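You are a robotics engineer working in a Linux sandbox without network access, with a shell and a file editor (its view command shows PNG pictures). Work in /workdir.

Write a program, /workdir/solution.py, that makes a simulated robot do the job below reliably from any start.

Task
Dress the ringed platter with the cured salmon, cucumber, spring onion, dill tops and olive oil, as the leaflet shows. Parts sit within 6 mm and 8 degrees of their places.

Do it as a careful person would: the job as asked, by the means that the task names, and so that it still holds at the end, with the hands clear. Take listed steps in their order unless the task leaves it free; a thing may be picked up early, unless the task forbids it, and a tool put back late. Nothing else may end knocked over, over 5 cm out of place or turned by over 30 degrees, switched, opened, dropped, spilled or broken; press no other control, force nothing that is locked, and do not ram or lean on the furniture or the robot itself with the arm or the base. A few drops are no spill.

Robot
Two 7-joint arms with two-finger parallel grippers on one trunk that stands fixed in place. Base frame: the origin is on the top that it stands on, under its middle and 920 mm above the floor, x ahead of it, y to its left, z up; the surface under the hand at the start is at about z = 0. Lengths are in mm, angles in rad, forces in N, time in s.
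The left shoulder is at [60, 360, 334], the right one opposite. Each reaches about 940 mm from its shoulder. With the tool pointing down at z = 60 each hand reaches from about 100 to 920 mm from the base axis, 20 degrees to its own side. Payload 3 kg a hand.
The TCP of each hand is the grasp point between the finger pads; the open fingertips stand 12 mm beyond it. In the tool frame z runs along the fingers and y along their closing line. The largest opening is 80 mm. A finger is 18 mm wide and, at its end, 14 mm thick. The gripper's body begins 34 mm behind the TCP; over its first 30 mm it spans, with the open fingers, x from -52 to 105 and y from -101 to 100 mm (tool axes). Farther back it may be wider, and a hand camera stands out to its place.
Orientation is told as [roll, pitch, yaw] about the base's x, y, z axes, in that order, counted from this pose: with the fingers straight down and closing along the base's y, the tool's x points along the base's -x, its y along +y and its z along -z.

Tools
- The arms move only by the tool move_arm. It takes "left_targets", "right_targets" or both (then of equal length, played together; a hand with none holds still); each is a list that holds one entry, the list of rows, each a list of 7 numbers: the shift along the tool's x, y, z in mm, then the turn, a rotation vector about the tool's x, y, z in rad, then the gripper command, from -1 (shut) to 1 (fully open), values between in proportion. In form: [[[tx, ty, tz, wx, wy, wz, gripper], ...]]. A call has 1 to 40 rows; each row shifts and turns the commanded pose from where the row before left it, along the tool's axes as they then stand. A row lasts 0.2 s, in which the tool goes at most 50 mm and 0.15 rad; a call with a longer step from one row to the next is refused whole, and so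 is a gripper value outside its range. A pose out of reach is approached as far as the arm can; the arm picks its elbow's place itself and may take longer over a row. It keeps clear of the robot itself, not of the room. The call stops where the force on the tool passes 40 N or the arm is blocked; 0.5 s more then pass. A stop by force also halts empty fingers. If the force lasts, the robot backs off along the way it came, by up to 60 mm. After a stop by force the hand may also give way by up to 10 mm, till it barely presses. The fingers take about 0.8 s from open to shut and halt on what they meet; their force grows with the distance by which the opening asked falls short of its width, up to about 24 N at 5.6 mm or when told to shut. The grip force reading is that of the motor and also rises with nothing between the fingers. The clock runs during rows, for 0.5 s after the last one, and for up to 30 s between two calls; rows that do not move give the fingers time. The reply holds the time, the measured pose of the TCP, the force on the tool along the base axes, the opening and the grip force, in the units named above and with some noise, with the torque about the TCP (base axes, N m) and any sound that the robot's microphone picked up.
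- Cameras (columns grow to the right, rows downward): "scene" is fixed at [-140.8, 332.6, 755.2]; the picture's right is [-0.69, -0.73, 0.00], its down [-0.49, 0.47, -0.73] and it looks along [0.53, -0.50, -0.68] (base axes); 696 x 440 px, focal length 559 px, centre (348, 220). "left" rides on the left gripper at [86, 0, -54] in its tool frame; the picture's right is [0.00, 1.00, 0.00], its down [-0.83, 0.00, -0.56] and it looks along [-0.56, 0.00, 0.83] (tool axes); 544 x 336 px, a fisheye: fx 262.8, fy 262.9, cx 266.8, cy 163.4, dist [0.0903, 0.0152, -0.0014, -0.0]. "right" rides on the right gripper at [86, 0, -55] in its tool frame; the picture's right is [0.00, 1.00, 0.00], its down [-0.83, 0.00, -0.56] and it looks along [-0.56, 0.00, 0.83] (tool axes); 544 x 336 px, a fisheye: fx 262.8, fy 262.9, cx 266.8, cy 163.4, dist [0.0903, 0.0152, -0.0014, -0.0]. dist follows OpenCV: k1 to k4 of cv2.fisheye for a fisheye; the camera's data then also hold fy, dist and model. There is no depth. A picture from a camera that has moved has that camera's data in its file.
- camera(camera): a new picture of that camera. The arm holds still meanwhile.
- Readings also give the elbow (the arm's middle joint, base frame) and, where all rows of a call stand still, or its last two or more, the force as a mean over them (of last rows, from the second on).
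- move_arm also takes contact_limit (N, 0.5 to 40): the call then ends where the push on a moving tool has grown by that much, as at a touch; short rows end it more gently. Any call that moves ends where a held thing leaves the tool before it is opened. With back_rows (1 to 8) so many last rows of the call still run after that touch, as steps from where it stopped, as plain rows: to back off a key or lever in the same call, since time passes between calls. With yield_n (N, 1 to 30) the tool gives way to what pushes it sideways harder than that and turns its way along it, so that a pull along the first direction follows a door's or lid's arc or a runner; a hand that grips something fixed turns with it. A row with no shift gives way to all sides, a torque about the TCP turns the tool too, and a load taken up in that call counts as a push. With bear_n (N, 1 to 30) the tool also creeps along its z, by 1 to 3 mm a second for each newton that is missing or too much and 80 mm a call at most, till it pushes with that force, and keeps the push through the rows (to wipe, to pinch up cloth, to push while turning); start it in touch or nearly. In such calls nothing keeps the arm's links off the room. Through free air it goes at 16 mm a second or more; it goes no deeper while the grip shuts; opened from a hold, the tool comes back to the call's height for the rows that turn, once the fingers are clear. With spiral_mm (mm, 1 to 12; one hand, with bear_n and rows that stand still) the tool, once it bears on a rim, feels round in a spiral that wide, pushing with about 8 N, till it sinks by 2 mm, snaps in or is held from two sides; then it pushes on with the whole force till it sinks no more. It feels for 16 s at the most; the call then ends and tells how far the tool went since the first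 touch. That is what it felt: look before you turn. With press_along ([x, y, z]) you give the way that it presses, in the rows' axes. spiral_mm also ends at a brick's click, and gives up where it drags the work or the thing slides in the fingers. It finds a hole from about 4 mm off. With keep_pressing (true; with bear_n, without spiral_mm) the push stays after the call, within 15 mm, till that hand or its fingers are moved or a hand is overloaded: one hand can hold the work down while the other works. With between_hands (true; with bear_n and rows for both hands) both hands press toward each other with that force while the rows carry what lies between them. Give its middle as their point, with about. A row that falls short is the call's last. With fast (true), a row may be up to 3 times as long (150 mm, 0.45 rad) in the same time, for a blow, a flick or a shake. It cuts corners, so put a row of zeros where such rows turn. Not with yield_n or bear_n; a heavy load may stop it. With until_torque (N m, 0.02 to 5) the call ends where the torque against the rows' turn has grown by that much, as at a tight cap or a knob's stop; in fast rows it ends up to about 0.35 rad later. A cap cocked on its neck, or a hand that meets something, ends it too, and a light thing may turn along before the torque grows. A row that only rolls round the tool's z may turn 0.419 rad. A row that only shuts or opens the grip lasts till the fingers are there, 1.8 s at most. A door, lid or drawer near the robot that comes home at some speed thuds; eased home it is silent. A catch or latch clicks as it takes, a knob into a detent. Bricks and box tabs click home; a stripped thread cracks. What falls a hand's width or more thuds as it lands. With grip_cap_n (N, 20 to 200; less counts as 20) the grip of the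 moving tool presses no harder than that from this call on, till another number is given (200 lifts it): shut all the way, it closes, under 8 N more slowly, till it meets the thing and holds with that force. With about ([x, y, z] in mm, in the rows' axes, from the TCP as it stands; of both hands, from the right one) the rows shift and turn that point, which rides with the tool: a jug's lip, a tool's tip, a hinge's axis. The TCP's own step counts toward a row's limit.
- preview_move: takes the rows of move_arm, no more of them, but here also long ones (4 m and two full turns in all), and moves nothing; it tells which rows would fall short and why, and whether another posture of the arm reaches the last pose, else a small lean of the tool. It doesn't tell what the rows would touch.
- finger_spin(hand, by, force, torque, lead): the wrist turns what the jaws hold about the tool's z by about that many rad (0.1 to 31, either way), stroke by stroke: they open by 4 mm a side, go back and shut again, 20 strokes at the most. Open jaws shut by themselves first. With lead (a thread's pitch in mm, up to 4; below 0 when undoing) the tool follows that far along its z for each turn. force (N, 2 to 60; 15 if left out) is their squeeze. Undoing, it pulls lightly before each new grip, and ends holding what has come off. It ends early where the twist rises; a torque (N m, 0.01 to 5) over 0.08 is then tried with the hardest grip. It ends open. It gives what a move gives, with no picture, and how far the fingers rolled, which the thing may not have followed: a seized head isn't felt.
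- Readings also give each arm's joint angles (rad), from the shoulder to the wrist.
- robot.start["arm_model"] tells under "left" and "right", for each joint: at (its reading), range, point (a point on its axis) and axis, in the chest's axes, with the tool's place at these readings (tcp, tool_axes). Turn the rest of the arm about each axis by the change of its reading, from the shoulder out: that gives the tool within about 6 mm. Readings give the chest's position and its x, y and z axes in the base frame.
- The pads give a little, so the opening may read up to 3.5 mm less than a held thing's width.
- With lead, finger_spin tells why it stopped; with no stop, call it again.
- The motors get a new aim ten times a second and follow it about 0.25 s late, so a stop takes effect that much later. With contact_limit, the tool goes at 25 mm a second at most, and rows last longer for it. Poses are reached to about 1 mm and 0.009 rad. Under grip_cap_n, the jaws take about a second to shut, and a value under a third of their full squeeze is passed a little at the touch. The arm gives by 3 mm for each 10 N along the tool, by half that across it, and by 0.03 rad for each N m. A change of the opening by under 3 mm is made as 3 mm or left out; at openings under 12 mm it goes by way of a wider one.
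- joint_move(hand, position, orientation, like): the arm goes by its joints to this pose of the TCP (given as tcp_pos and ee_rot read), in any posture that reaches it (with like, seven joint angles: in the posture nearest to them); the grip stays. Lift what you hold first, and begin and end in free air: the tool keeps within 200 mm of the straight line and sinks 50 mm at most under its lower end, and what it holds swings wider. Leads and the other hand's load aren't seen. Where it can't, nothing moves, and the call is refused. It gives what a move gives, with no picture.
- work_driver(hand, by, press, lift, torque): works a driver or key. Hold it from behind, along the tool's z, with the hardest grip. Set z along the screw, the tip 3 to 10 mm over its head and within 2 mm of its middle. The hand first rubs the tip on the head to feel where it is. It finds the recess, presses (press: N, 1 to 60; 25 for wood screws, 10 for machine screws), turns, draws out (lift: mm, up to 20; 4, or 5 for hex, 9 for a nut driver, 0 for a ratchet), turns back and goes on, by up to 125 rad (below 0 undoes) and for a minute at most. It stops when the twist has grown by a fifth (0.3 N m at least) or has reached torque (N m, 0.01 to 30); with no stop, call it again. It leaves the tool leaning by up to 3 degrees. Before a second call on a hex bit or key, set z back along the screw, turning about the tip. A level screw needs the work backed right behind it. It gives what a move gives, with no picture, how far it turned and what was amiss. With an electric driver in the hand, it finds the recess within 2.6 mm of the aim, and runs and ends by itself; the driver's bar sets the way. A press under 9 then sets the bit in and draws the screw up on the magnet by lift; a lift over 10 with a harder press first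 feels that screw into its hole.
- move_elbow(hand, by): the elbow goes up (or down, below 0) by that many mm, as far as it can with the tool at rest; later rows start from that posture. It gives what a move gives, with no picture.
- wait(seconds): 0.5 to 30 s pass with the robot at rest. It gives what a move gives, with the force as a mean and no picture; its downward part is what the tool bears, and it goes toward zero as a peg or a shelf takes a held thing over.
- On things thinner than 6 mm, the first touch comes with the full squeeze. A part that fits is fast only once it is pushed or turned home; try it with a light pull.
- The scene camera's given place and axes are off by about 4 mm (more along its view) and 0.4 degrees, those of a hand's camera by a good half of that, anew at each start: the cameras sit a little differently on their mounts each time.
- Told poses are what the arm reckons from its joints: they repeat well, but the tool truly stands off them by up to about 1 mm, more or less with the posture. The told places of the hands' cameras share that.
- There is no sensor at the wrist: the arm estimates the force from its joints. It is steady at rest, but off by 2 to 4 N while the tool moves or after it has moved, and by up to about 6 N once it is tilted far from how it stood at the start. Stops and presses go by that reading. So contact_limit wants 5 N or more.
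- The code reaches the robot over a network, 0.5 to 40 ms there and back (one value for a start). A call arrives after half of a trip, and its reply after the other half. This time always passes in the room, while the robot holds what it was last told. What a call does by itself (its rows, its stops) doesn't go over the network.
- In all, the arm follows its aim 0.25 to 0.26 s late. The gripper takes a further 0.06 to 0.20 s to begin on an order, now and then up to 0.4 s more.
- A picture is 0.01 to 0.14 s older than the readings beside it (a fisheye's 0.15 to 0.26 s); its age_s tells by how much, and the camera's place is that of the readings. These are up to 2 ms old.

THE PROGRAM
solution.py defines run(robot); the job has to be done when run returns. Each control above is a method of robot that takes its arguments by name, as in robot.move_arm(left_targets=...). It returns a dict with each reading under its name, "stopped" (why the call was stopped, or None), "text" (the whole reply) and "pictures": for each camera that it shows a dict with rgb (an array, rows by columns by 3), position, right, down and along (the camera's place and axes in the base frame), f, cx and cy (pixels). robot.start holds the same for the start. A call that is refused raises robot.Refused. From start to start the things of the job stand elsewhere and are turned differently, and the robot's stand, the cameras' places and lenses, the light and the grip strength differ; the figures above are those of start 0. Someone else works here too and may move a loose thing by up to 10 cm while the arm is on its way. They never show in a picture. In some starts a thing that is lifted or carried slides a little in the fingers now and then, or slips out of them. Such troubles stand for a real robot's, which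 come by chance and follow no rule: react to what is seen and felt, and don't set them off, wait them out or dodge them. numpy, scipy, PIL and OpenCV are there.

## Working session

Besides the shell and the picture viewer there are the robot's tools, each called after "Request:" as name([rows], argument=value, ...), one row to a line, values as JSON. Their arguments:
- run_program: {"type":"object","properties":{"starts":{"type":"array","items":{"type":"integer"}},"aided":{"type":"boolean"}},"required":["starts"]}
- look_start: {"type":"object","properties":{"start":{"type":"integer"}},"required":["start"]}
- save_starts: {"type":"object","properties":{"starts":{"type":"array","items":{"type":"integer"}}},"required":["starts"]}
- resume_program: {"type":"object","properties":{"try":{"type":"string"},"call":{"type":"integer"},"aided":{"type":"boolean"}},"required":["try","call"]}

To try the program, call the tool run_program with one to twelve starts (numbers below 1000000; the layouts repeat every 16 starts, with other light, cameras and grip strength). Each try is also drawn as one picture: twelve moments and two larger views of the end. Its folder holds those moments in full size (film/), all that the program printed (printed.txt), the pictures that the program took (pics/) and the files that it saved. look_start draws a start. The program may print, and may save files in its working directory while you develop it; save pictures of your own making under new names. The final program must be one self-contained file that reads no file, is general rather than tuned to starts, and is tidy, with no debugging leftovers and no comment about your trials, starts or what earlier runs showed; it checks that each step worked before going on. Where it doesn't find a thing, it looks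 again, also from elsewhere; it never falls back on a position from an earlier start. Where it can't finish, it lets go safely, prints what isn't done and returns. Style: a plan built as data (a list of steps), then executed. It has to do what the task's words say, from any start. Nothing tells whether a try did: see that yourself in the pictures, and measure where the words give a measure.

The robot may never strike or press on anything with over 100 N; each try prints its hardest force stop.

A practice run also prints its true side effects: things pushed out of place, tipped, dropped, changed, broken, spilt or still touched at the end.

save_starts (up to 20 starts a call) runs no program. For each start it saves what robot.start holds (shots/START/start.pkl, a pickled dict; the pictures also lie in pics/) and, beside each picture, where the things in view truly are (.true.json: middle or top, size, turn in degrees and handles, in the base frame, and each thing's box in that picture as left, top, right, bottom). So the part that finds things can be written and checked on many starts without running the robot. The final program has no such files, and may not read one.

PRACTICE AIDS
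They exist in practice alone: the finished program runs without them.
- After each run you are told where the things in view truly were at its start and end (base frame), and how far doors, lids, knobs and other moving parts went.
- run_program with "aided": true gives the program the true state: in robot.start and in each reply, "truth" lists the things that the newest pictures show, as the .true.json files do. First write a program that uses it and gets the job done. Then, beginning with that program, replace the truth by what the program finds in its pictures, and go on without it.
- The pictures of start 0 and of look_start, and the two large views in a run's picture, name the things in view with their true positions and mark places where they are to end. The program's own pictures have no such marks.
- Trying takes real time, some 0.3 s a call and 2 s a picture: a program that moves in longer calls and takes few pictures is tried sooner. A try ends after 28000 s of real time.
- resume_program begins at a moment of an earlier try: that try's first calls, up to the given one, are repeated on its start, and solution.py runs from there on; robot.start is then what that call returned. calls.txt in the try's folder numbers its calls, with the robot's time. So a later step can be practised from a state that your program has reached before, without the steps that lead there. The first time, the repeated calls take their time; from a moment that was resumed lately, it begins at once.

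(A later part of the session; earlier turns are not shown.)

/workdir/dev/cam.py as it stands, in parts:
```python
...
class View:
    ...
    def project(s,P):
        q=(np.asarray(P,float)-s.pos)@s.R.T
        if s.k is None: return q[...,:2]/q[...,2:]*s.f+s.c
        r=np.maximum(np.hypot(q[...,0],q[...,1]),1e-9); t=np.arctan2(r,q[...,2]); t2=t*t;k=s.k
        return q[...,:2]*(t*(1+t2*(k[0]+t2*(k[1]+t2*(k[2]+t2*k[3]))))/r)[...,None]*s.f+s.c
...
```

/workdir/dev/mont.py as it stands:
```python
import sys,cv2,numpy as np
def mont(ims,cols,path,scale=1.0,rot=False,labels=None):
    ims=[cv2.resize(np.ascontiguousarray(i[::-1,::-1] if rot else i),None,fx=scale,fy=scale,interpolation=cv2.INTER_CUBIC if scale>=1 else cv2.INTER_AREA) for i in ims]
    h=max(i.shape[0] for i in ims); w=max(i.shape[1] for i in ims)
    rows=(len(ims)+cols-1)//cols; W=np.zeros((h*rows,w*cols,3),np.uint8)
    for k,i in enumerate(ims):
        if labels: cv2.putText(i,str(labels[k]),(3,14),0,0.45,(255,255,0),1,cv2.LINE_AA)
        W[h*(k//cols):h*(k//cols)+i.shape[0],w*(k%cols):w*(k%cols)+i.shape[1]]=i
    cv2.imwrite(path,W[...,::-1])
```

Request:
run_program(starts=[16,18,19,22,23,24,25,27,28,30], aided=true)

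```text
start 16: the program ran to its end; ended at 235 s after 186 calls; force stops 0; side effects: none; picture: runs/010_start16/film.png
truly, at the start (base frame, mm): ringed platter middle [350.0, -220.0, 7.0], turned -90.0 degrees; cucumber cup middle [212.0, 59.0, 21.0], turned -90.0 degrees; salmon roll middle [254.0, -463.0, 23.0], turned -114.0 degrees; dill top middle [574.0, 72.0, 6.0], turned 127.0 degrees; cucumber ribbon curl middle [411.0, 10.0, 14.0], turned 14.0 degrees; spring onion brush middle [495.0, 38.0, 37.0], turned -90.0 degrees; cucumber cup middle [322.0, -66.0, 17.0], turned -176.0 degrees; salmon roll middle [186.0, -335.0, 14.0], turned 8.0 degrees; dill top middle [501.0, -139.0, 6.0], turned 79.0 degrees; cucumber ribbon curl middle [193.0, -112.0, 19.0], turned 158.0 degrees; spring onion brush middle [495.0, -26.0, 37.0], turned -90.0 degrees; cucumber cup middle [181.0, -247.0, 13.0], turned 95.0 degrees; salmon roll middle [469.0, -391.0, 15.0], turned 18.0 degrees; dill top middle [493.0, -328.0, 6.0], turned 35.0 degrees; cucumber ribbon curl middle [345.0, -1.0, 14.0], turned 5.0 degrees; spring onion brush middle [495.0, -90.0, 37.0], turned -90.0 degrees
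truly, at the end (base frame, mm): ringed platter middle [350.0, -220.0, 7.0], turned -90.0 degrees; cucumber cup middle [212.0, 59.0, 21.0], turned -90.0 degrees; salmon roll middle [254.0, -463.0, 23.0], turned -114.0 degrees; dill top middle [574.0, 72.0, 6.0], turned 127.0 degrees; cucumber ribbon curl middle [411.0, 10.0, 14.0], turned 14.0 degrees; spring onion brush middle [495.0, 38.0, 37.0], turned -90.0 degrees; cucumber cup middle [322.0, -66.0, 17.0], turned -176.0 degrees; salmon roll middle [186.0, -335.0, 14.0], turned 8.0 degrees; dill top middle [501.0, -139.0, 6.0], turned 79.0 degrees; cucumber ribbon curl middle [193.0, -112.0, 19.0], turned 158.0 degrees; spring onion brush middle [495.0, -26.0, 37.0], turned -90.0 degrees; cucumber cup middle [181.0, -247.0, 13.0], turned 95.0 degrees; salmon roll middle [469.0, -391.0, 15.0], turned 18.0 degrees; dill top middle [493.0, -328.0, 6.0], turned 35.0 degrees; cucumber ribbon curl middle [345.0, -1.0, 14.0], turned 5.0 degrees; spring onion brush middle [495.0, -90.0, 37.0], turned -90.0 degrees
56 193.79879570007324 5.276496381

start 18: the program ran to its end; ended at 210 s after 180 calls; force stops 0; side effects: none; picture: runs/010_start18/film.png
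truly, at the start (base frame, mm): ringed platter middle [350.0, -70.0, 7.0], turned -90.0 degrees; cucumber cup middle [212.0, 209.0, 21.0], turned -90.0 degrees; salmon roll middle [175.0, -121.0, 15.0], turned 57.0 degrees; dill top middle [621.0, 189.0, 6.0], turned -107.0 degrees; cucumber ribbon curl middle [189.0, -42.0, 14.0], turned 118.0 degrees; spring onion brush middle [477.0, 207.0, 37.0], turned -88.0 degrees; cucumber cup middle [380.0, 193.0, 13.0], turned -138.0 degrees; salmon roll middle [413.0, -228.0, 14.0], turned -81.0 degrees; dill top middle [504.0, -18.0, 6.0], turned 155.0 degrees; cucumber ribbon curl middle [273.0, 145.0, 22.0], turned -20.0 degrees; spring onion brush middle [479.0, 143.0, 37.0], turned -88.0 degrees; cucumber cup middle [212.0, 81.0, 21.0], turned -40.0 degrees; salmon roll middle [495.0, -94.0, 15.0], turned 44.0 degrees; dill top middle [504.0, -151.0, 6.0], turned -12.0 degrees; cucumber ribbon curl middle [273.0, 81.0, 22.0], turned 50.0 degrees; spring onion brush middle [481.0, 79.0, 37.0], turned -88.0 degrees
truly, at the end (base frame, mm): ringed platter middle [350.0, -70.0, 7.0], turned -90.0 degrees; cucumber cup middle [212.0, 209.0, 21.0], turned -90.0 degrees; salmon roll middle [175.0, -121.0, 15.0], turned 57.0 degrees; dill top middle [621.0, 189.0, 6.0], turned -107.0 degrees; cucumber ribbon curl middle [189.0, -42.0, 14.0], turned 118.0 degrees; spring onion brush middle [477.0, 207.0, 37.0], turned -88.0 degrees; cucumber cup middle [380.0, 193.0, 13.0], turned -138.0 degrees; salmon roll middle [413.0, -228.0, 14.0], turned -81.0 degrees; dill top middle [504.0, -18.0, 6.0], turned 155.0 degrees; cucumber ribbon curl middle [273.0, 145.0, 22.0], turned -20.0 degrees; spring onion brush middle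 [479.0, 143.0, 37.0], turned -88.0 degrees; cucumber cup middle [212.0, 81.0, 21.0], turned -40.0 degrees; salmon roll middle [495.0, -94.0, 15.0], turned 44.0 degrees; dill top middle [504.0, -151.0, 6.0], turned -12.0 degrees; cucumber ribbon curl middle [273.0, 81.0, 22.0], turned 50.0 degrees; spring onion brush middle [481.0, 79.0, 37.0], turned -88.0 degrees
56 179.6381232738495 5.564201038

start 19: the program ran to its end; ended at 193 s after 163 calls; force stops 0; side effects: none; picture: runs/010_start19/film.png
truly, at the start (base frame, mm): ringed platter middle [346.0, -125.0, 7.0], turned -90.0 degrees; cucumber cup middle [424.0, 61.0, 13.0], turned 153.0 degrees; salmon roll middle [481.0, -317.0, 15.0], turned -171.0 degrees; dill top middle [588.0, 167.0, 6.0], turned -166.0 degrees; cucumber ribbon curl middle [432.0, 153.0, 14.0], turned -95.0 degrees; spring onion brush middle [495.0, 138.0, 37.0], turned -90.0 degrees; cucumber cup middle [212.0, 95.0, 21.0], turned -65.0 degrees; salmon roll middle [235.0, -407.0, 23.0], turned 20.0 degrees; dill top middle [359.0, 98.0, 6.0], turned -152.0 degrees; cucumber ribbon curl middle [313.0, 158.0, 19.0], turned -178.0 degrees; spring onion brush middle [495.0, 74.0, 37.0], turned -90.0 degrees; cucumber cup middle [212.0, 31.0, 21.0], turned -40.0 degrees; salmon roll middle [316.0, -367.0, 23.0], turned -130.0 degrees; dill top middle [356.0, 30.0, 6.0], turned -147.0 degrees; cucumber ribbon curl middle [175.0, -90.0, 14.0], turned -85.0 degrees; spring onion brush middle [495.0, 10.0, 37.0], turned -90.0 degrees
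truly, at the end (base frame, mm): ringed platter middle [346.0, -125.0, 7.0], turned -90.0 degrees; cucumber cup middle [424.0, 61.0, 13.0], turned 153.0 degrees; salmon roll middle [481.0, -317.0, 15.0], turned -171.0 degrees; dill top middle [588.0, 167.0, 6.0], turned -166.0 degrees; cucumber ribbon curl middle [432.0, 153.0, 14.0], turned -95.0 degrees; spring onion brush middle [495.0, 138.0, 37.0], turned -90.0 degrees; cucumber cup middle [212.0, 95.0, 21.0], turned -65.0 degrees; salmon roll middle [235.0, -407.0, 23.0], turned 20.0 degrees; dill top middle [359.0, 98.0, 6.0], turned -152.0 degrees; cucumber ribbon curl middle [313.0, 158.0, 19.0], turned -178.0 degrees; spring onion brush middle [495.0, 74.0, 37.0], turned -90.0 degrees; cucumber cup middle [212.0, 31.0, 21.0], turned -40.0 degrees; salmon roll middle [316.0, -367.0, 23.0], turned -130.0 degrees; dill top middle [356.0, 30.0, 6.0], turned -147.0 degrees; cucumber ribbon curl middle [175.0, -90.0, 14.0], turned -85.0 degrees; spring onion brush middle [495.0, 10.0, 37.0], turned -90.0 degrees
51 161.80104160308838 4.488939697

start 22: the program ran to its end; ended at 192 s after 160 calls; force stops 0; side effects: none; picture: runs/010_start22/film.png
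truly, at the start (base frame, mm): ringed platter middle [350.0, -320.0, 7.0], turned -90.0 degrees; cucumber cup middle [193.0, -296.0, 13.0], turned -80.0 degrees; salmon roll middle [304.0, -565.0, 23.0], turned 128.0 degrees; dill top middle [425.0, -144.0, 6.0], turned -48.0 degrees; cucumber ribbon curl middle [357.0, -138.0, 14.0], turned -79.0 degrees; spring onion brush middle [509.0, -48.0, 37.0], turned -89.0 degrees; cucumber cup middle [173.0, -83.0, 19.0], turned 103.0 degrees; salmon roll middle [186.0, -406.0, 15.0], turned -117.0 degrees; dill top middle [433.0, -51.0, 6.0], turned 95.0 degrees; cucumber ribbon curl middle [342.0, -58.0, 14.0], turned 106.0 degrees; spring onion brush middle [510.0, -112.0, 37.0], turned -89.0 degrees; cucumber cup middle [174.0, -162.0, 20.0], turned -74.0 degrees; salmon roll middle [495.0, -596.0, 15.0], turned -75.0 degrees; dill top middle [527.0, -269.0, 6.0], turned 154.0 degrees; cucumber ribbon curl middle [273.0, -169.0, 22.0], turned 50.0 degrees; spring onion brush middle [511.0, -176.0, 37.0], turned -89.0 degrees
truly, at the end (base frame, mm): ringed platter middle [350.0, -320.0, 7.0], turned -90.0 degrees; cucumber cup middle [193.0, -296.0, 13.0], turned -80.0 degrees; salmon roll middle [304.0, -565.0, 23.0], turned 128.0 degrees; dill top middle [425.0, -144.0, 6.0], turned -48.0 degrees; cucumber ribbon curl middle [357.0, -138.0, 14.0], turned -79.0 degrees; spring onion brush middle [509.0, -48.0, 37.0], turned -89.0 degrees; cucumber cup middle [173.0, -83.0, 19.0], turned 103.0 degrees; salmon roll middle [186.0, -406.0, 15.0], turned -117.0 degrees; dill top middle [433.0, -51.0, 6.0], turned 95.0 degrees; cucumber ribbon curl middle [342.0, -58.0, 14.0], turned 106.0 degrees; spring onion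 brush middle [510.0, -112.0, 37.0], turned -89.0 degrees; cucumber cup middle [174.0, -162.0, 20.0], turned -74.0 degrees; dill top middle [527.0, -269.0, 6.0], turned 154.0 degrees; cucumber ribbon curl middle [273.0, -169.0, 22.0], turned 50.0 degrees; spring onion brush middle [511.0, -176.0, 37.0], turned -89.0 degrees; olive oil dish middle [468.0, -498.0, 14.0], turned -144.0 degrees
51 166.53468799591064 4.441535384

start 23: the program ran to its end; ended at 212 s after 179 calls; force stops 0; side effects: none; picture: runs/010_start23/film.png
truly, at the start (base frame, mm): ringed platter middle [350.0, -120.0, 7.0], turned -90.0 degrees; cucumber cup middle [212.0, 159.0, 21.0], turned -90.0 degrees; salmon roll middle [425.0, -298.0, 14.0], turned 92.0 degrees; dill top middle [506.0, 168.0, 41.0], turned -94.0 degrees; cucumber ribbon curl middle [341.0, 154.0, 14.0], turned -17.0 degrees; spring onion brush middle [506.0, 139.0, 37.0], turned -93.0 degrees; cucumber cup middle [212.0, 95.0, 21.0], turned -65.0 degrees; salmon roll middle [498.0, -376.0, 15.0], turned 55.0 degrees; dill top middle [434.0, 158.0, 6.0], turned 5.0 degrees; cucumber ribbon curl middle [418.0, 63.0, 14.0], turned -52.0 degrees; spring onion brush middle [503.0, 76.0, 37.0], turned -93.0 degrees; cucumber cup middle [187.0, -82.0, 13.0], turned -96.0 degrees; salmon roll middle [502.0, -220.0, 15.0], turned -72.0 degrees; dill top middle [598.0, 103.0, 6.0], turned -131.0 degrees; cucumber ribbon curl middle [175.0, -183.0, 14.0], turned 128.0 degrees; spring onion brush middle [499.0, 12.0, 37.0], turned -93.0 degrees
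truly, at the end (base frame, mm): ringed platter middle [350.0, -120.0, 7.0], turned -90.0 degrees; cucumber cup middle [212.0, 159.0, 21.0], turned -90.0 degrees; salmon roll middle [425.0, -298.0, 14.0], turned 92.0 degrees; dill top middle [506.0, 168.0, 41.0], turned -94.0 degrees; cucumber ribbon curl middle [341.0, 154.0, 14.0], turned -17.0 degrees; spring onion brush middle [506.0, 139.0, 37.0], turned -93.0 degrees; cucumber cup middle [212.0, 95.0, 21.0], turned -65.0 degrees; salmon roll middle [498.0, -376.0, 15.0], turned 55.0 degrees; dill top middle [434.0, 158.0, 6.0], turned 5.0 degrees; cucumber ribbon curl middle [418.0, 63.0, 14.0], turned -52.0 degrees; spring onion brush middle [503.0, 76.0, 37.0], turned -93.0 degrees; cucumber cup middle [187.0, -82.0, 13.0], turned -96.0 degrees; salmon roll middle [502.0, -220.0, 15.0], turned -72.0 degrees; dill top middle [598.0, 103.0, 6.0], turned -131.0 degrees; cucumber ribbon curl middle [175.0, -183.0, 14.0], turned 128.0 degrees; spring onion brush middle [499.0, 12.0, 37.0], turned -93.0 degrees
56 181.95593166351318 5.021172307

start 24: the program ran to its end; ended at 203 s after 164 calls; force stops 0; side effects: none; picture: runs/010_start24/film.png
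truly, at the start (base frame, mm): ringed platter middle [350.0, -170.0, 7.0], turned -90.0 degrees; cucumber cup middle [203.0, 76.0, 21.0], turned 11.0 degrees; salmon roll middle [191.0, -461.0, 19.0], turned -120.0 degrees; dill top middle [512.0, -97.0, 6.0], turned 22.0 degrees; cucumber ribbon curl middle [620.0, 89.0, 14.0], turned 120.0 degrees; spring onion brush middle [498.0, 112.0, 37.0], turned -88.0 degrees; cucumber cup middle [425.0, -1.0, 13.0], turned 41.0 degrees; salmon roll middle [510.0, -307.0, 15.0], turned 73.0 degrees; dill top middle [391.0, 90.0, 6.0], turned 115.0 degrees; cucumber ribbon curl middle [304.0, 36.0, 22.0], turned -94.0 degrees; spring onion brush middle [500.0, 48.0, 37.0], turned -88.0 degrees; cucumber cup middle [175.0, -147.0, 13.0], turned -26.0 degrees; salmon roll middle [454.0, -426.0, 15.0], turned 60.0 degrees; dill top middle [501.0, -185.0, 6.0], turned -20.0 degrees; cucumber ribbon curl middle [188.0, -270.0, 14.0], turned -155.0 degrees; spring onion brush middle [503.0, -16.0, 37.0], turned -88.0 degrees
truly, at the end (base frame, mm): ringed platter middle [350.0, -170.0, 7.0], turned -90.0 degrees; cucumber cup middle [203.0, 76.0, 21.0], turned 11.0 degrees; salmon roll middle [191.0, -461.0, 19.0], turned -120.0 degrees; dill top middle [512.0, -97.0, 6.0], turned 22.0 degrees; cucumber ribbon curl middle [620.0, 89.0, 14.0], turned 120.0 degrees; spring onion brush middle [498.0, 112.0, 37.0], turned -88.0 degrees; cucumber cup middle [425.0, -1.0, 13.0], turned 41.0 degrees; salmon roll middle [510.0, -307.0, 15.0], turned 73.0 degrees; dill top middle [391.0, 90.0, 6.0], turned 115.0 degrees; cucumber ribbon curl middle [304.0, 36.0, 22.0], turned -94.0 degrees; spring onion brush middle [500.0, 48.0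, 37.0], turned -88.0 degrees; cucumber cup middle [175.0, -147.0, 13.0], turned -26.0 degrees; salmon roll middle [454.0, -426.0, 15.0], turned 60.0 degrees; dill top middle [501.0, -185.0, 6.0], turned -20.0 degrees; cucumber ribbon curl middle [188.0, -270.0, 14.0], turned -155.0 degrees; spring onion brush middle [503.0, -16.0, 37.0], turned -88.0 degrees
51 172.72682070732117 4.725597643

start 25: the program ran to its end; ended at 227 s after 181 calls; force stops 0; side effects: none; picture: runs/010_start25/film.png
truly, at the start (base frame, mm): ringed platter middle [350.0, -220.0, 7.0], turned -90.0 degrees; cucumber cup middle [212.0, 59.0, 21.0], turned -90.0 degrees; salmon roll middle [510.0, -367.0, 15.0], turned -37.0 degrees; dill top middle [598.0, 102.0, 6.0], turned 103.0 degrees; cucumber ribbon curl middle [389.0, -32.0, 14.0], turned 86.0 degrees; spring onion brush middle [495.0, 38.0, 37.0], turned -90.0 degrees; cucumber cup middle [176.0, -227.0, 13.0], turned -109.0 degrees; salmon roll middle [191.0, -299.0, 15.0], turned -73.0 degrees; dill top middle [466.0, 70.0, 22.0], turned 31.0 degrees; cucumber ribbon curl middle [313.0, -13.0, 19.0], turned 60.0 degrees; spring onion brush middle [495.0, -26.0, 37.0], turned -90.0 degrees; cucumber cup middle [212.0, -69.0, 21.0], turned -40.0 degrees; salmon roll middle [277.0, -538.0, 14.0], turned -179.0 degrees; dill top middle [596.0, 14.0, 6.0], turned -180.0 degrees; cucumber ribbon curl middle [516.0, -184.0, 14.0], turned 109.0 degrees; spring onion brush middle [495.0, -90.0, 37.0], turned -90.0 degrees
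truly, at the end (base frame, mm): ringed platter middle [350.0, -220.0, 7.0], turned -90.0 degrees; cucumber cup middle [212.0, 59.0, 21.0], turned -90.0 degrees; salmon roll middle [510.0, -367.0, 15.0], turned -37.0 degrees; dill top middle [598.0, 102.0, 6.0], turned 103.0 degrees; cucumber ribbon curl middle [389.0, -32.0, 14.0], turned 86.0 degrees; spring onion brush middle [495.0, 38.0, 37.0], turned -90.0 degrees; cucumber cup middle [176.0, -227.0, 13.0], turned -109.0 degrees; salmon roll middle [191.0, -299.0, 15.0], turned -73.0 degrees; dill top middle [466.0, 70.0, 22.0], turned 31.0 degrees; cucumber ribbon curl middle [313.0, -13.0, 19.0], turned 60.0 degrees; spring onion brush middle [495.0, -26.0, 37.0], turned -90.0 degrees; cucumber cup middle [212.0, -69.0, 21.0], turned -40.0 degrees; salmon roll middle [277.0, -538.0, 14.0], turned -179.0 degrees; dill top middle [596.0, 14.0, 6.0], turned -180.0 degrees; cucumber ribbon curl middle [516.0, -184.0, 14.0], turned 109.0 degrees; spring onion brush middle [495.0, -90.0, 37.0], turned -90.0 degrees
58 192.6675465106964 4.749107577

start 27: the program ran to its end; ended at 220 s after 176 calls; force stops 0; side effects: none; picture: runs/010_start27/film.png
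truly, at the start (base frame, mm): ringed platter middle [350.0, -220.0, 7.0], turned -90.0 degrees; cucumber cup middle [196.0, 31.0, 21.0], turned -169.0 degrees; salmon roll middle [350.0, -542.0, 14.0], turned 3.0 degrees; dill top middle [573.0, 15.0, 6.0], turned 115.0 degrees; cucumber ribbon curl middle [353.0, 33.0, 14.0], turned -81.0 degrees; spring onion brush middle [495.0, 38.0, 37.0], turned -90.0 degrees; cucumber cup middle [276.0, 9.0, 21.0], turned 79.0 degrees; salmon roll middle [171.0, -457.0, 15.0], turned 14.0 degrees; dill top middle [440.0, -62.0, 6.0], turned 118.0 degrees; cucumber ribbon curl middle [200.0, -157.0, 14.0], turned 91.0 degrees; spring onion brush middle [495.0, -26.0, 37.0], turned -90.0 degrees; cucumber cup middle [362.0, -41.0, 13.0], turned 128.0 degrees; salmon roll middle [462.0, -452.0, 15.0], turned -171.0 degrees; dill top middle [423.0, 42.0, 6.0], turned 20.0 degrees; cucumber ribbon curl middle [273.0, -69.0, 22.0], turned 50.0 degrees; spring onion brush middle [495.0, -90.0, 37.0], turned -90.0 degrees
truly, at the end (base frame, mm): ringed platter middle [350.0, -220.0, 7.0], turned -90.0 degrees; cucumber cup middle [196.0, 31.0, 21.0], turned -169.0 degrees; salmon roll middle [350.0, -542.0, 14.0], turned 3.0 degrees; dill top middle [573.0, 15.0, 6.0], turned 115.0 degrees; cucumber ribbon curl middle [353.0, 33.0, 14.0], turned -81.0 degrees; spring onion brush middle [495.0, 38.0, 37.0], turned -90.0 degrees; cucumber cup middle [276.0, 9.0, 21.0], turned 78.0 degrees; salmon roll middle [171.0, -457.0, 15.0], turned 14.0 degrees; dill top middle [440.0, -62.0, 6.0], turned 118.0 degrees; cucumber ribbon curl middle [200.0, -157.0, 14.0], turned 91.0 degrees; spring onion brush middle [495.0, -26.0,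 37.0], turned -90.0 degrees; cucumber cup middle [362.0, -41.0, 13.0], turned 128.0 degrees; salmon roll middle [462.0, -452.0, 15.0], turned -171.0 degrees; dill top middle [423.0, 42.0, 6.0], turned 20.0 degrees; cucumber ribbon curl middle [252.0, -47.0, 22.0], turned 50.0 degrees; spring onion brush middle [495.0, -90.0, 37.0], turned -90.0 degrees
56 187.60842084884644 4.991851651

start 28: the program ran to its end; ended at 192 s after 160 calls; force stops 0; side effects: none; picture: runs/010_start28/film.png
truly, at the start (base frame, mm): ringed platter middle [350.0, -120.0, 7.0], turned -90.0 degrees; cucumber cup middle [200.0, 109.0, 21.0], turned -49.0 degrees; salmon roll middle [507.0, -298.0, 15.0], turned 121.0 degrees; dill top middle [516.0, 168.0, 6.0], turned 99.0 degrees; cucumber ribbon curl middle [380.0, 63.0, 14.0], turned -10.0 degrees; spring onion brush middle [462.0, 175.0, 37.0], turned -93.0 degrees; cucumber cup middle [173.0, -143.0, 13.0], turned -145.0 degrees; salmon roll middle [171.0, -268.0, 15.0], turned -4.0 degrees; dill top middle [516.0, -126.0, 6.0], turned 144.0 degrees; cucumber ribbon curl middle [299.0, 79.0, 22.0], turned 3.0 degrees; spring onion brush middle [458.0, 111.0, 37.0], turned -93.0 degrees; cucumber cup middle [287.0, 150.0, 21.0], turned 56.0 degrees; salmon roll middle [412.0, -271.0, 23.0], turned 45.0 degrees; dill top middle [384.0, 148.0, 6.0], turned -38.0 degrees; cucumber ribbon curl middle [189.0, -61.0, 14.0], turned 24.0 degrees; spring onion brush middle [455.0, 47.0, 37.0], turned -93.0 degrees
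truly, at the end (base frame, mm): ringed platter middle [350.0, -120.0, 7.0], turned -90.0 degrees; cucumber cup middle [200.0, 109.0, 21.0], turned -49.0 degrees; salmon roll middle [507.0, -298.0, 15.0], turned 121.0 degrees; dill top middle [516.0, 168.0, 6.0], turned 99.0 degrees; cucumber ribbon curl middle [380.0, 63.0, 14.0], turned -10.0 degrees; spring onion brush middle [462.0, 175.0, 37.0], turned -93.0 degrees; cucumber cup middle [173.0, -143.0, 13.0], turned -145.0 degrees; salmon roll middle [171.0, -268.0, 15.0], turned -4.0 degrees; dill top middle [516.0, -126.0, 6.0], turned 144.0 degrees; cucumber ribbon curl middle [299.0, 79.0, 22.0], turned 3.0 degrees; spring onion brush middle [458.0, 111.0, 37.0], turned -93.0 degrees; cucumber cup middle [287.0, 150.0, 21.0], turned 56.0 degrees; salmon roll middle [412.0, -271.0, 23.0], turned 45.0 degrees; dill top middle [384.0, 148.0, 6.0], turned -38.0 degrees; cucumber ribbon curl middle [189.0, -61.0, 14.0], turned 24.0 degrees; spring onion brush middle [455.0, 47.0, 37.0], turned -93.0 degrees
51 164.24988794326782 4.304692092

start 30: the program ran to its end; ended at 203 s after 170 calls; force stops 0; side effects: none; picture: runs/010_start30/film.png
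truly, at the start (base frame, mm): ringed platter middle [350.0, -170.0, 7.0], turned -90.0 degrees; cucumber cup middle [212.0, 109.0, 21.0], turned -90.0 degrees; salmon roll middle [171.0, -335.0, 15.0], turned 32.0 degrees; dill top middle [537.0, 42.0, 6.0], turned -31.0 degrees; cucumber ribbon curl middle [273.0, 109.0, 22.0], turned -90.0 degrees; spring onion brush middle [495.0, 88.0, 37.0], turned -90.0 degrees; cucumber cup middle [176.0, -6.0, 21.0], turned 72.0 degrees; salmon roll middle [180.0, -445.0, 15.0], turned 158.0 degrees; dill top middle [680.0, 84.0, 6.0], turned -67.0 degrees; cucumber ribbon curl middle [321.0, 10.0, 18.0], turned -15.0 degrees; spring onion brush middle [495.0, 24.0, 37.0], turned -90.0 degrees; cucumber cup middle [411.0, 39.0, 13.0], turned -31.0 degrees; salmon roll middle [360.0, -433.0, 23.0], turned -172.0 degrees; dill top middle [454.0, 135.0, 6.0], turned 173.0 degrees; cucumber ribbon curl middle [178.0, -157.0, 14.0], turned -107.0 degrees; spring onion brush middle [495.0, -40.0, 37.0], turned -90.0 degrees
truly, at the end (base frame, mm): ringed platter middle [350.0, -170.0, 7.0], turned -90.0 degrees; cucumber cup middle [212.0, 109.0, 21.0], turned -90.0 degrees; salmon roll middle [171.0, -335.0, 15.0], turned 32.0 degrees; dill top middle [537.0, 42.0, 6.0], turned -31.0 degrees; cucumber ribbon curl middle [273.0, 109.0, 22.0], turned -90.0 degrees; spring onion brush middle [495.0, 88.0, 37.0], turned -90.0 degrees; cucumber cup middle [176.0, -6.0, 21.0], turned 72.0 degrees; salmon roll middle [180.0, -445.0, 15.0], turned 158.0 degrees; cucumber ribbon curl middle [321.0, 10.0, 18.0], turned -15.0 degrees; spring onion brush middle [495.0, 24.0, 37.0], turned -90.0 degrees; cucumber cup middle [411.0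, 39.0, 13.0], turned -31.0 degrees; salmon roll middle [360.0, -433.0, 23.0], turned -172.0 degrees; dill top middle [454.0, 135.0, 6.0], turned 173.0 degrees; cucumber ribbon curl middle [178.0, -157.0, 14.0], turned -107.0 degrees; spring onion brush middle [495.0, -40.0, 37.0], turned -90.0 degrees; olive oil dish middle [512.0, -130.0, 14.0], turned 172.0 degrees
53 174.98817563056946 4.865835666
```

```bash
df -h /workdir | tail -1; du -sh /workdir/runs
```

```text
/dev/vda        252G  2.1G   80G   3% /
673M	/workdir/runs
```

```bash
cd /workdir/dev && cat > data.py <<'E'
import pickle,numpy as np
RUNS=[16,18,19,22,23,24,25,27,28,30]
def load(s): return pickle.load(open(f'/workdir/runs/010_start{s}/log.pkl','rb'))
E
python3 - <<'E'
from data import *
from mont import mont
ims=[];lab=[]
for s in RUNS:
    L,T=load(s)
    for k in (2,4):
        ims.append(L[k]['picture']['rgb']);lab.append(f'{s} {k}')
mont(ims,4,'../v/a.png',0.85,labels=lab)
print({k:v for k,v in L[0]['picture'].items() if k!='rgb'})
print(sorted({t['name'] for s in RUNS for t in load(s)[1]}))
E
```

```text
{'position': array([ 480.7, -399.6,  439.8]), 'right': array([ 0.0012,  1.    , -0.0019]), 'down': array([ 0.9977, -0.0013, -0.0683]), 'along': array([-0.0683, -0.0019, -0.9977]), 'f': 262.8, 'cx': 266.8, 'cy': 163.4, 'fy': 262.9, 'dist': array([ 0.0903,  0.0152, -0.0014, -0.    ]), 'model': 'fisheye', 'age_s': 0.17}
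['cucumber cup', 'cucumber ribbon curl', 'dill top', 'olive oil dish', 'ringed platter', 'salmon roll', 'spring onion brush']
```

View /workdir/v/a.png

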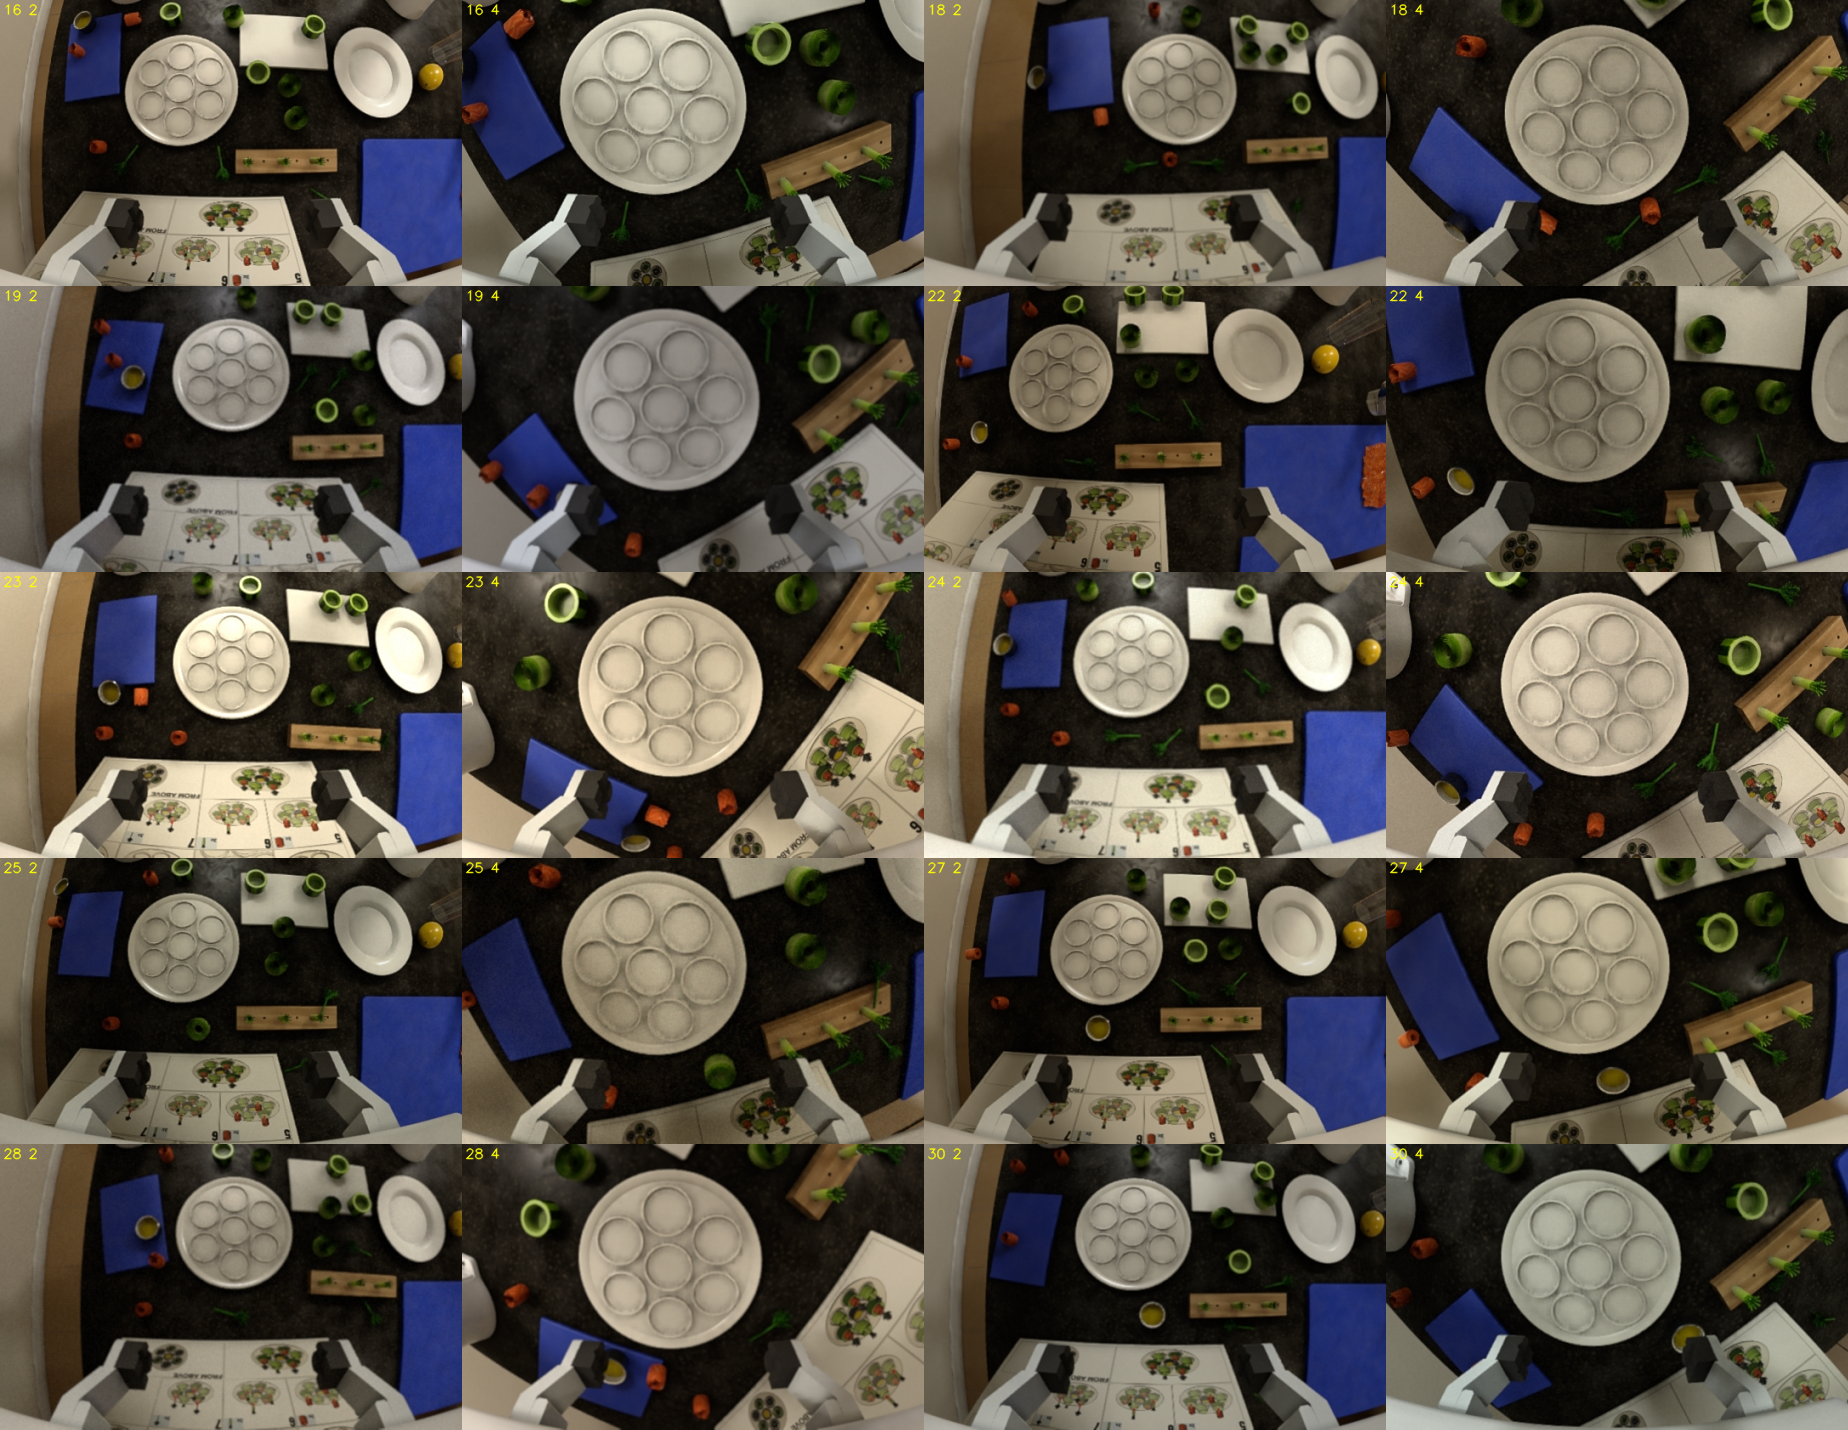

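```bash
cd /workdir/dev && python3 - <<'E'
from data import *
from mont import mont
from cam import View
import cv2
# colour statistics against platter white
rows={}
for s in RUNS:
    L,T=load(s)
    P=np.array([t for t in T if 'platter' in t['name']][0]['centre'])
    g=np.stack(np.meshgrid(np.arange(-70,70,3),np.arange(-70,70,3),[3]),-1).reshape(-1,3)+P
    out=[]
    for k in (1,2,4,5,6,7,8,9,10,11):
        v=View(L[k]['picture']);uv=v.project(g).round().astype(int);ok=(uv>=0).all(1)&(uv<(544,230)).all(1)
        c=np.median(v.rgb[uv[ok,1],uv[ok,0]],0);out.append('%s%d %.2f %.2f'%(L[k]['side'][0],c[1],c[0]/c[1],c[2]/c[1]))
    print(s,' | '.join(out), L[4]['picture']['f'],L[8]['picture']['f'])
L,T=load(23)
mont([L[k]['picture']['rgb'] for k in (5,6,9,10)],2,'../v/a.png',1.6)
E
```

```text
16 r141 1.07 0.86 | r163 1.07 0.87 | l172 1.02 0.89 | l186 1.03 0.89 | l163 1.02 0.89 | l182 1.02 0.89 | r149 1.07 0.87 | r136 1.07 0.87 | r158 1.06 0.87 | r153 1.07 0.87 262.8 262.8
18 r127 1.08 0.85 | r133 1.07 0.86 | l140 1.07 0.85 | l139 1.07 0.85 | l136 1.07 0.85 | l150 1.06 0.86 | r137 1.07 0.85 | r127 1.07 0.85 | r136 1.07 0.85 | r152 1.07 0.86 262.8 262.8
19 r133 1.05 0.93 | r142 1.04 0.94 | l130 1.04 0.95 | l124 1.04 0.95 | l127 1.03 0.95 | l141 1.04 0.96 | r148 1.04 0.93 | r152 1.05 0.93 | r131 1.05 0.93 | r140 1.04 0.93 262.8 262.8
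22 r114 1.11 0.81 | r111 1.11 0.80 | l113 1.07 0.83 | l103 1.08 0.83 | l114 1.07 0.83 | l113 1.07 0.83 | r112 1.11 0.81 | r115 1.10 0.81 | r122 1.11 0.80 | r120 1.11 0.81 262.8 262.8
23 r180 1.07 0.84 | r210 1.07 0.85 | l183 1.10 0.84 | l169 1.09 0.83 | l168 1.09 0.85 | l158 1.09 0.84 | r209 1.07 0.85 | r191 1.07 0.85 | r177 1.07 0.85 | r187 1.07 0.84 262.8 262.8
24 r170 1.05 0.88 | r189 1.05 0.88 | l179 1.08 0.87 | l183 1.08 0.87 | l184 1.08 0.87 | l189 1.08 0.87 | r179 1.04 0.88 | r192 1.05 0.89 | r187 1.05 0.88 | r189 1.05 0.88 262.8 262.8
25 r125 1.06 0.83 | r132 1.05 0.84 | l144 1.08 0.81 | l149 1.08 0.82 | l140 1.09 0.82 | l129 1.09 0.83 | r141 1.06 0.84 | r144 1.05 0.84 | r129 1.05 0.84 | r136 1.05 0.84 262.8 262.8
27 r142 1.08 0.83 | r137 1.08 0.84 | l155 1.06 0.83 | l152 1.07 0.82 | l169 1.07 0.83 | l165 1.06 0.84 | r131 1.08 0.83 | r146 1.08 0.84 | r164 1.07 0.84 | r139 1.08 0.83 262.8 262.8
28 r150 1.07 0.87 | r133 1.06 0.86 | l152 1.09 0.86 | l150 1.08 0.86 | l143 1.08 0.86 | l160 1.07 0.87 | r145 1.07 0.87 | r130 1.06 0.87 | r142 1.06 0.86 | r133 1.07 0.86 262.8 262.8
30 r123 1.04 0.89 | r143 1.04 0.89 | l152 1.01 0.89 | l162 1.00 0.90 | l140 1.00 0.89 | l161 1.00 0.90 | r130 1.05 0.89 | r143 1.04 0.90 | r145 1.04 0.89 | r149 1.04 0.89 262.8 262.8
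```

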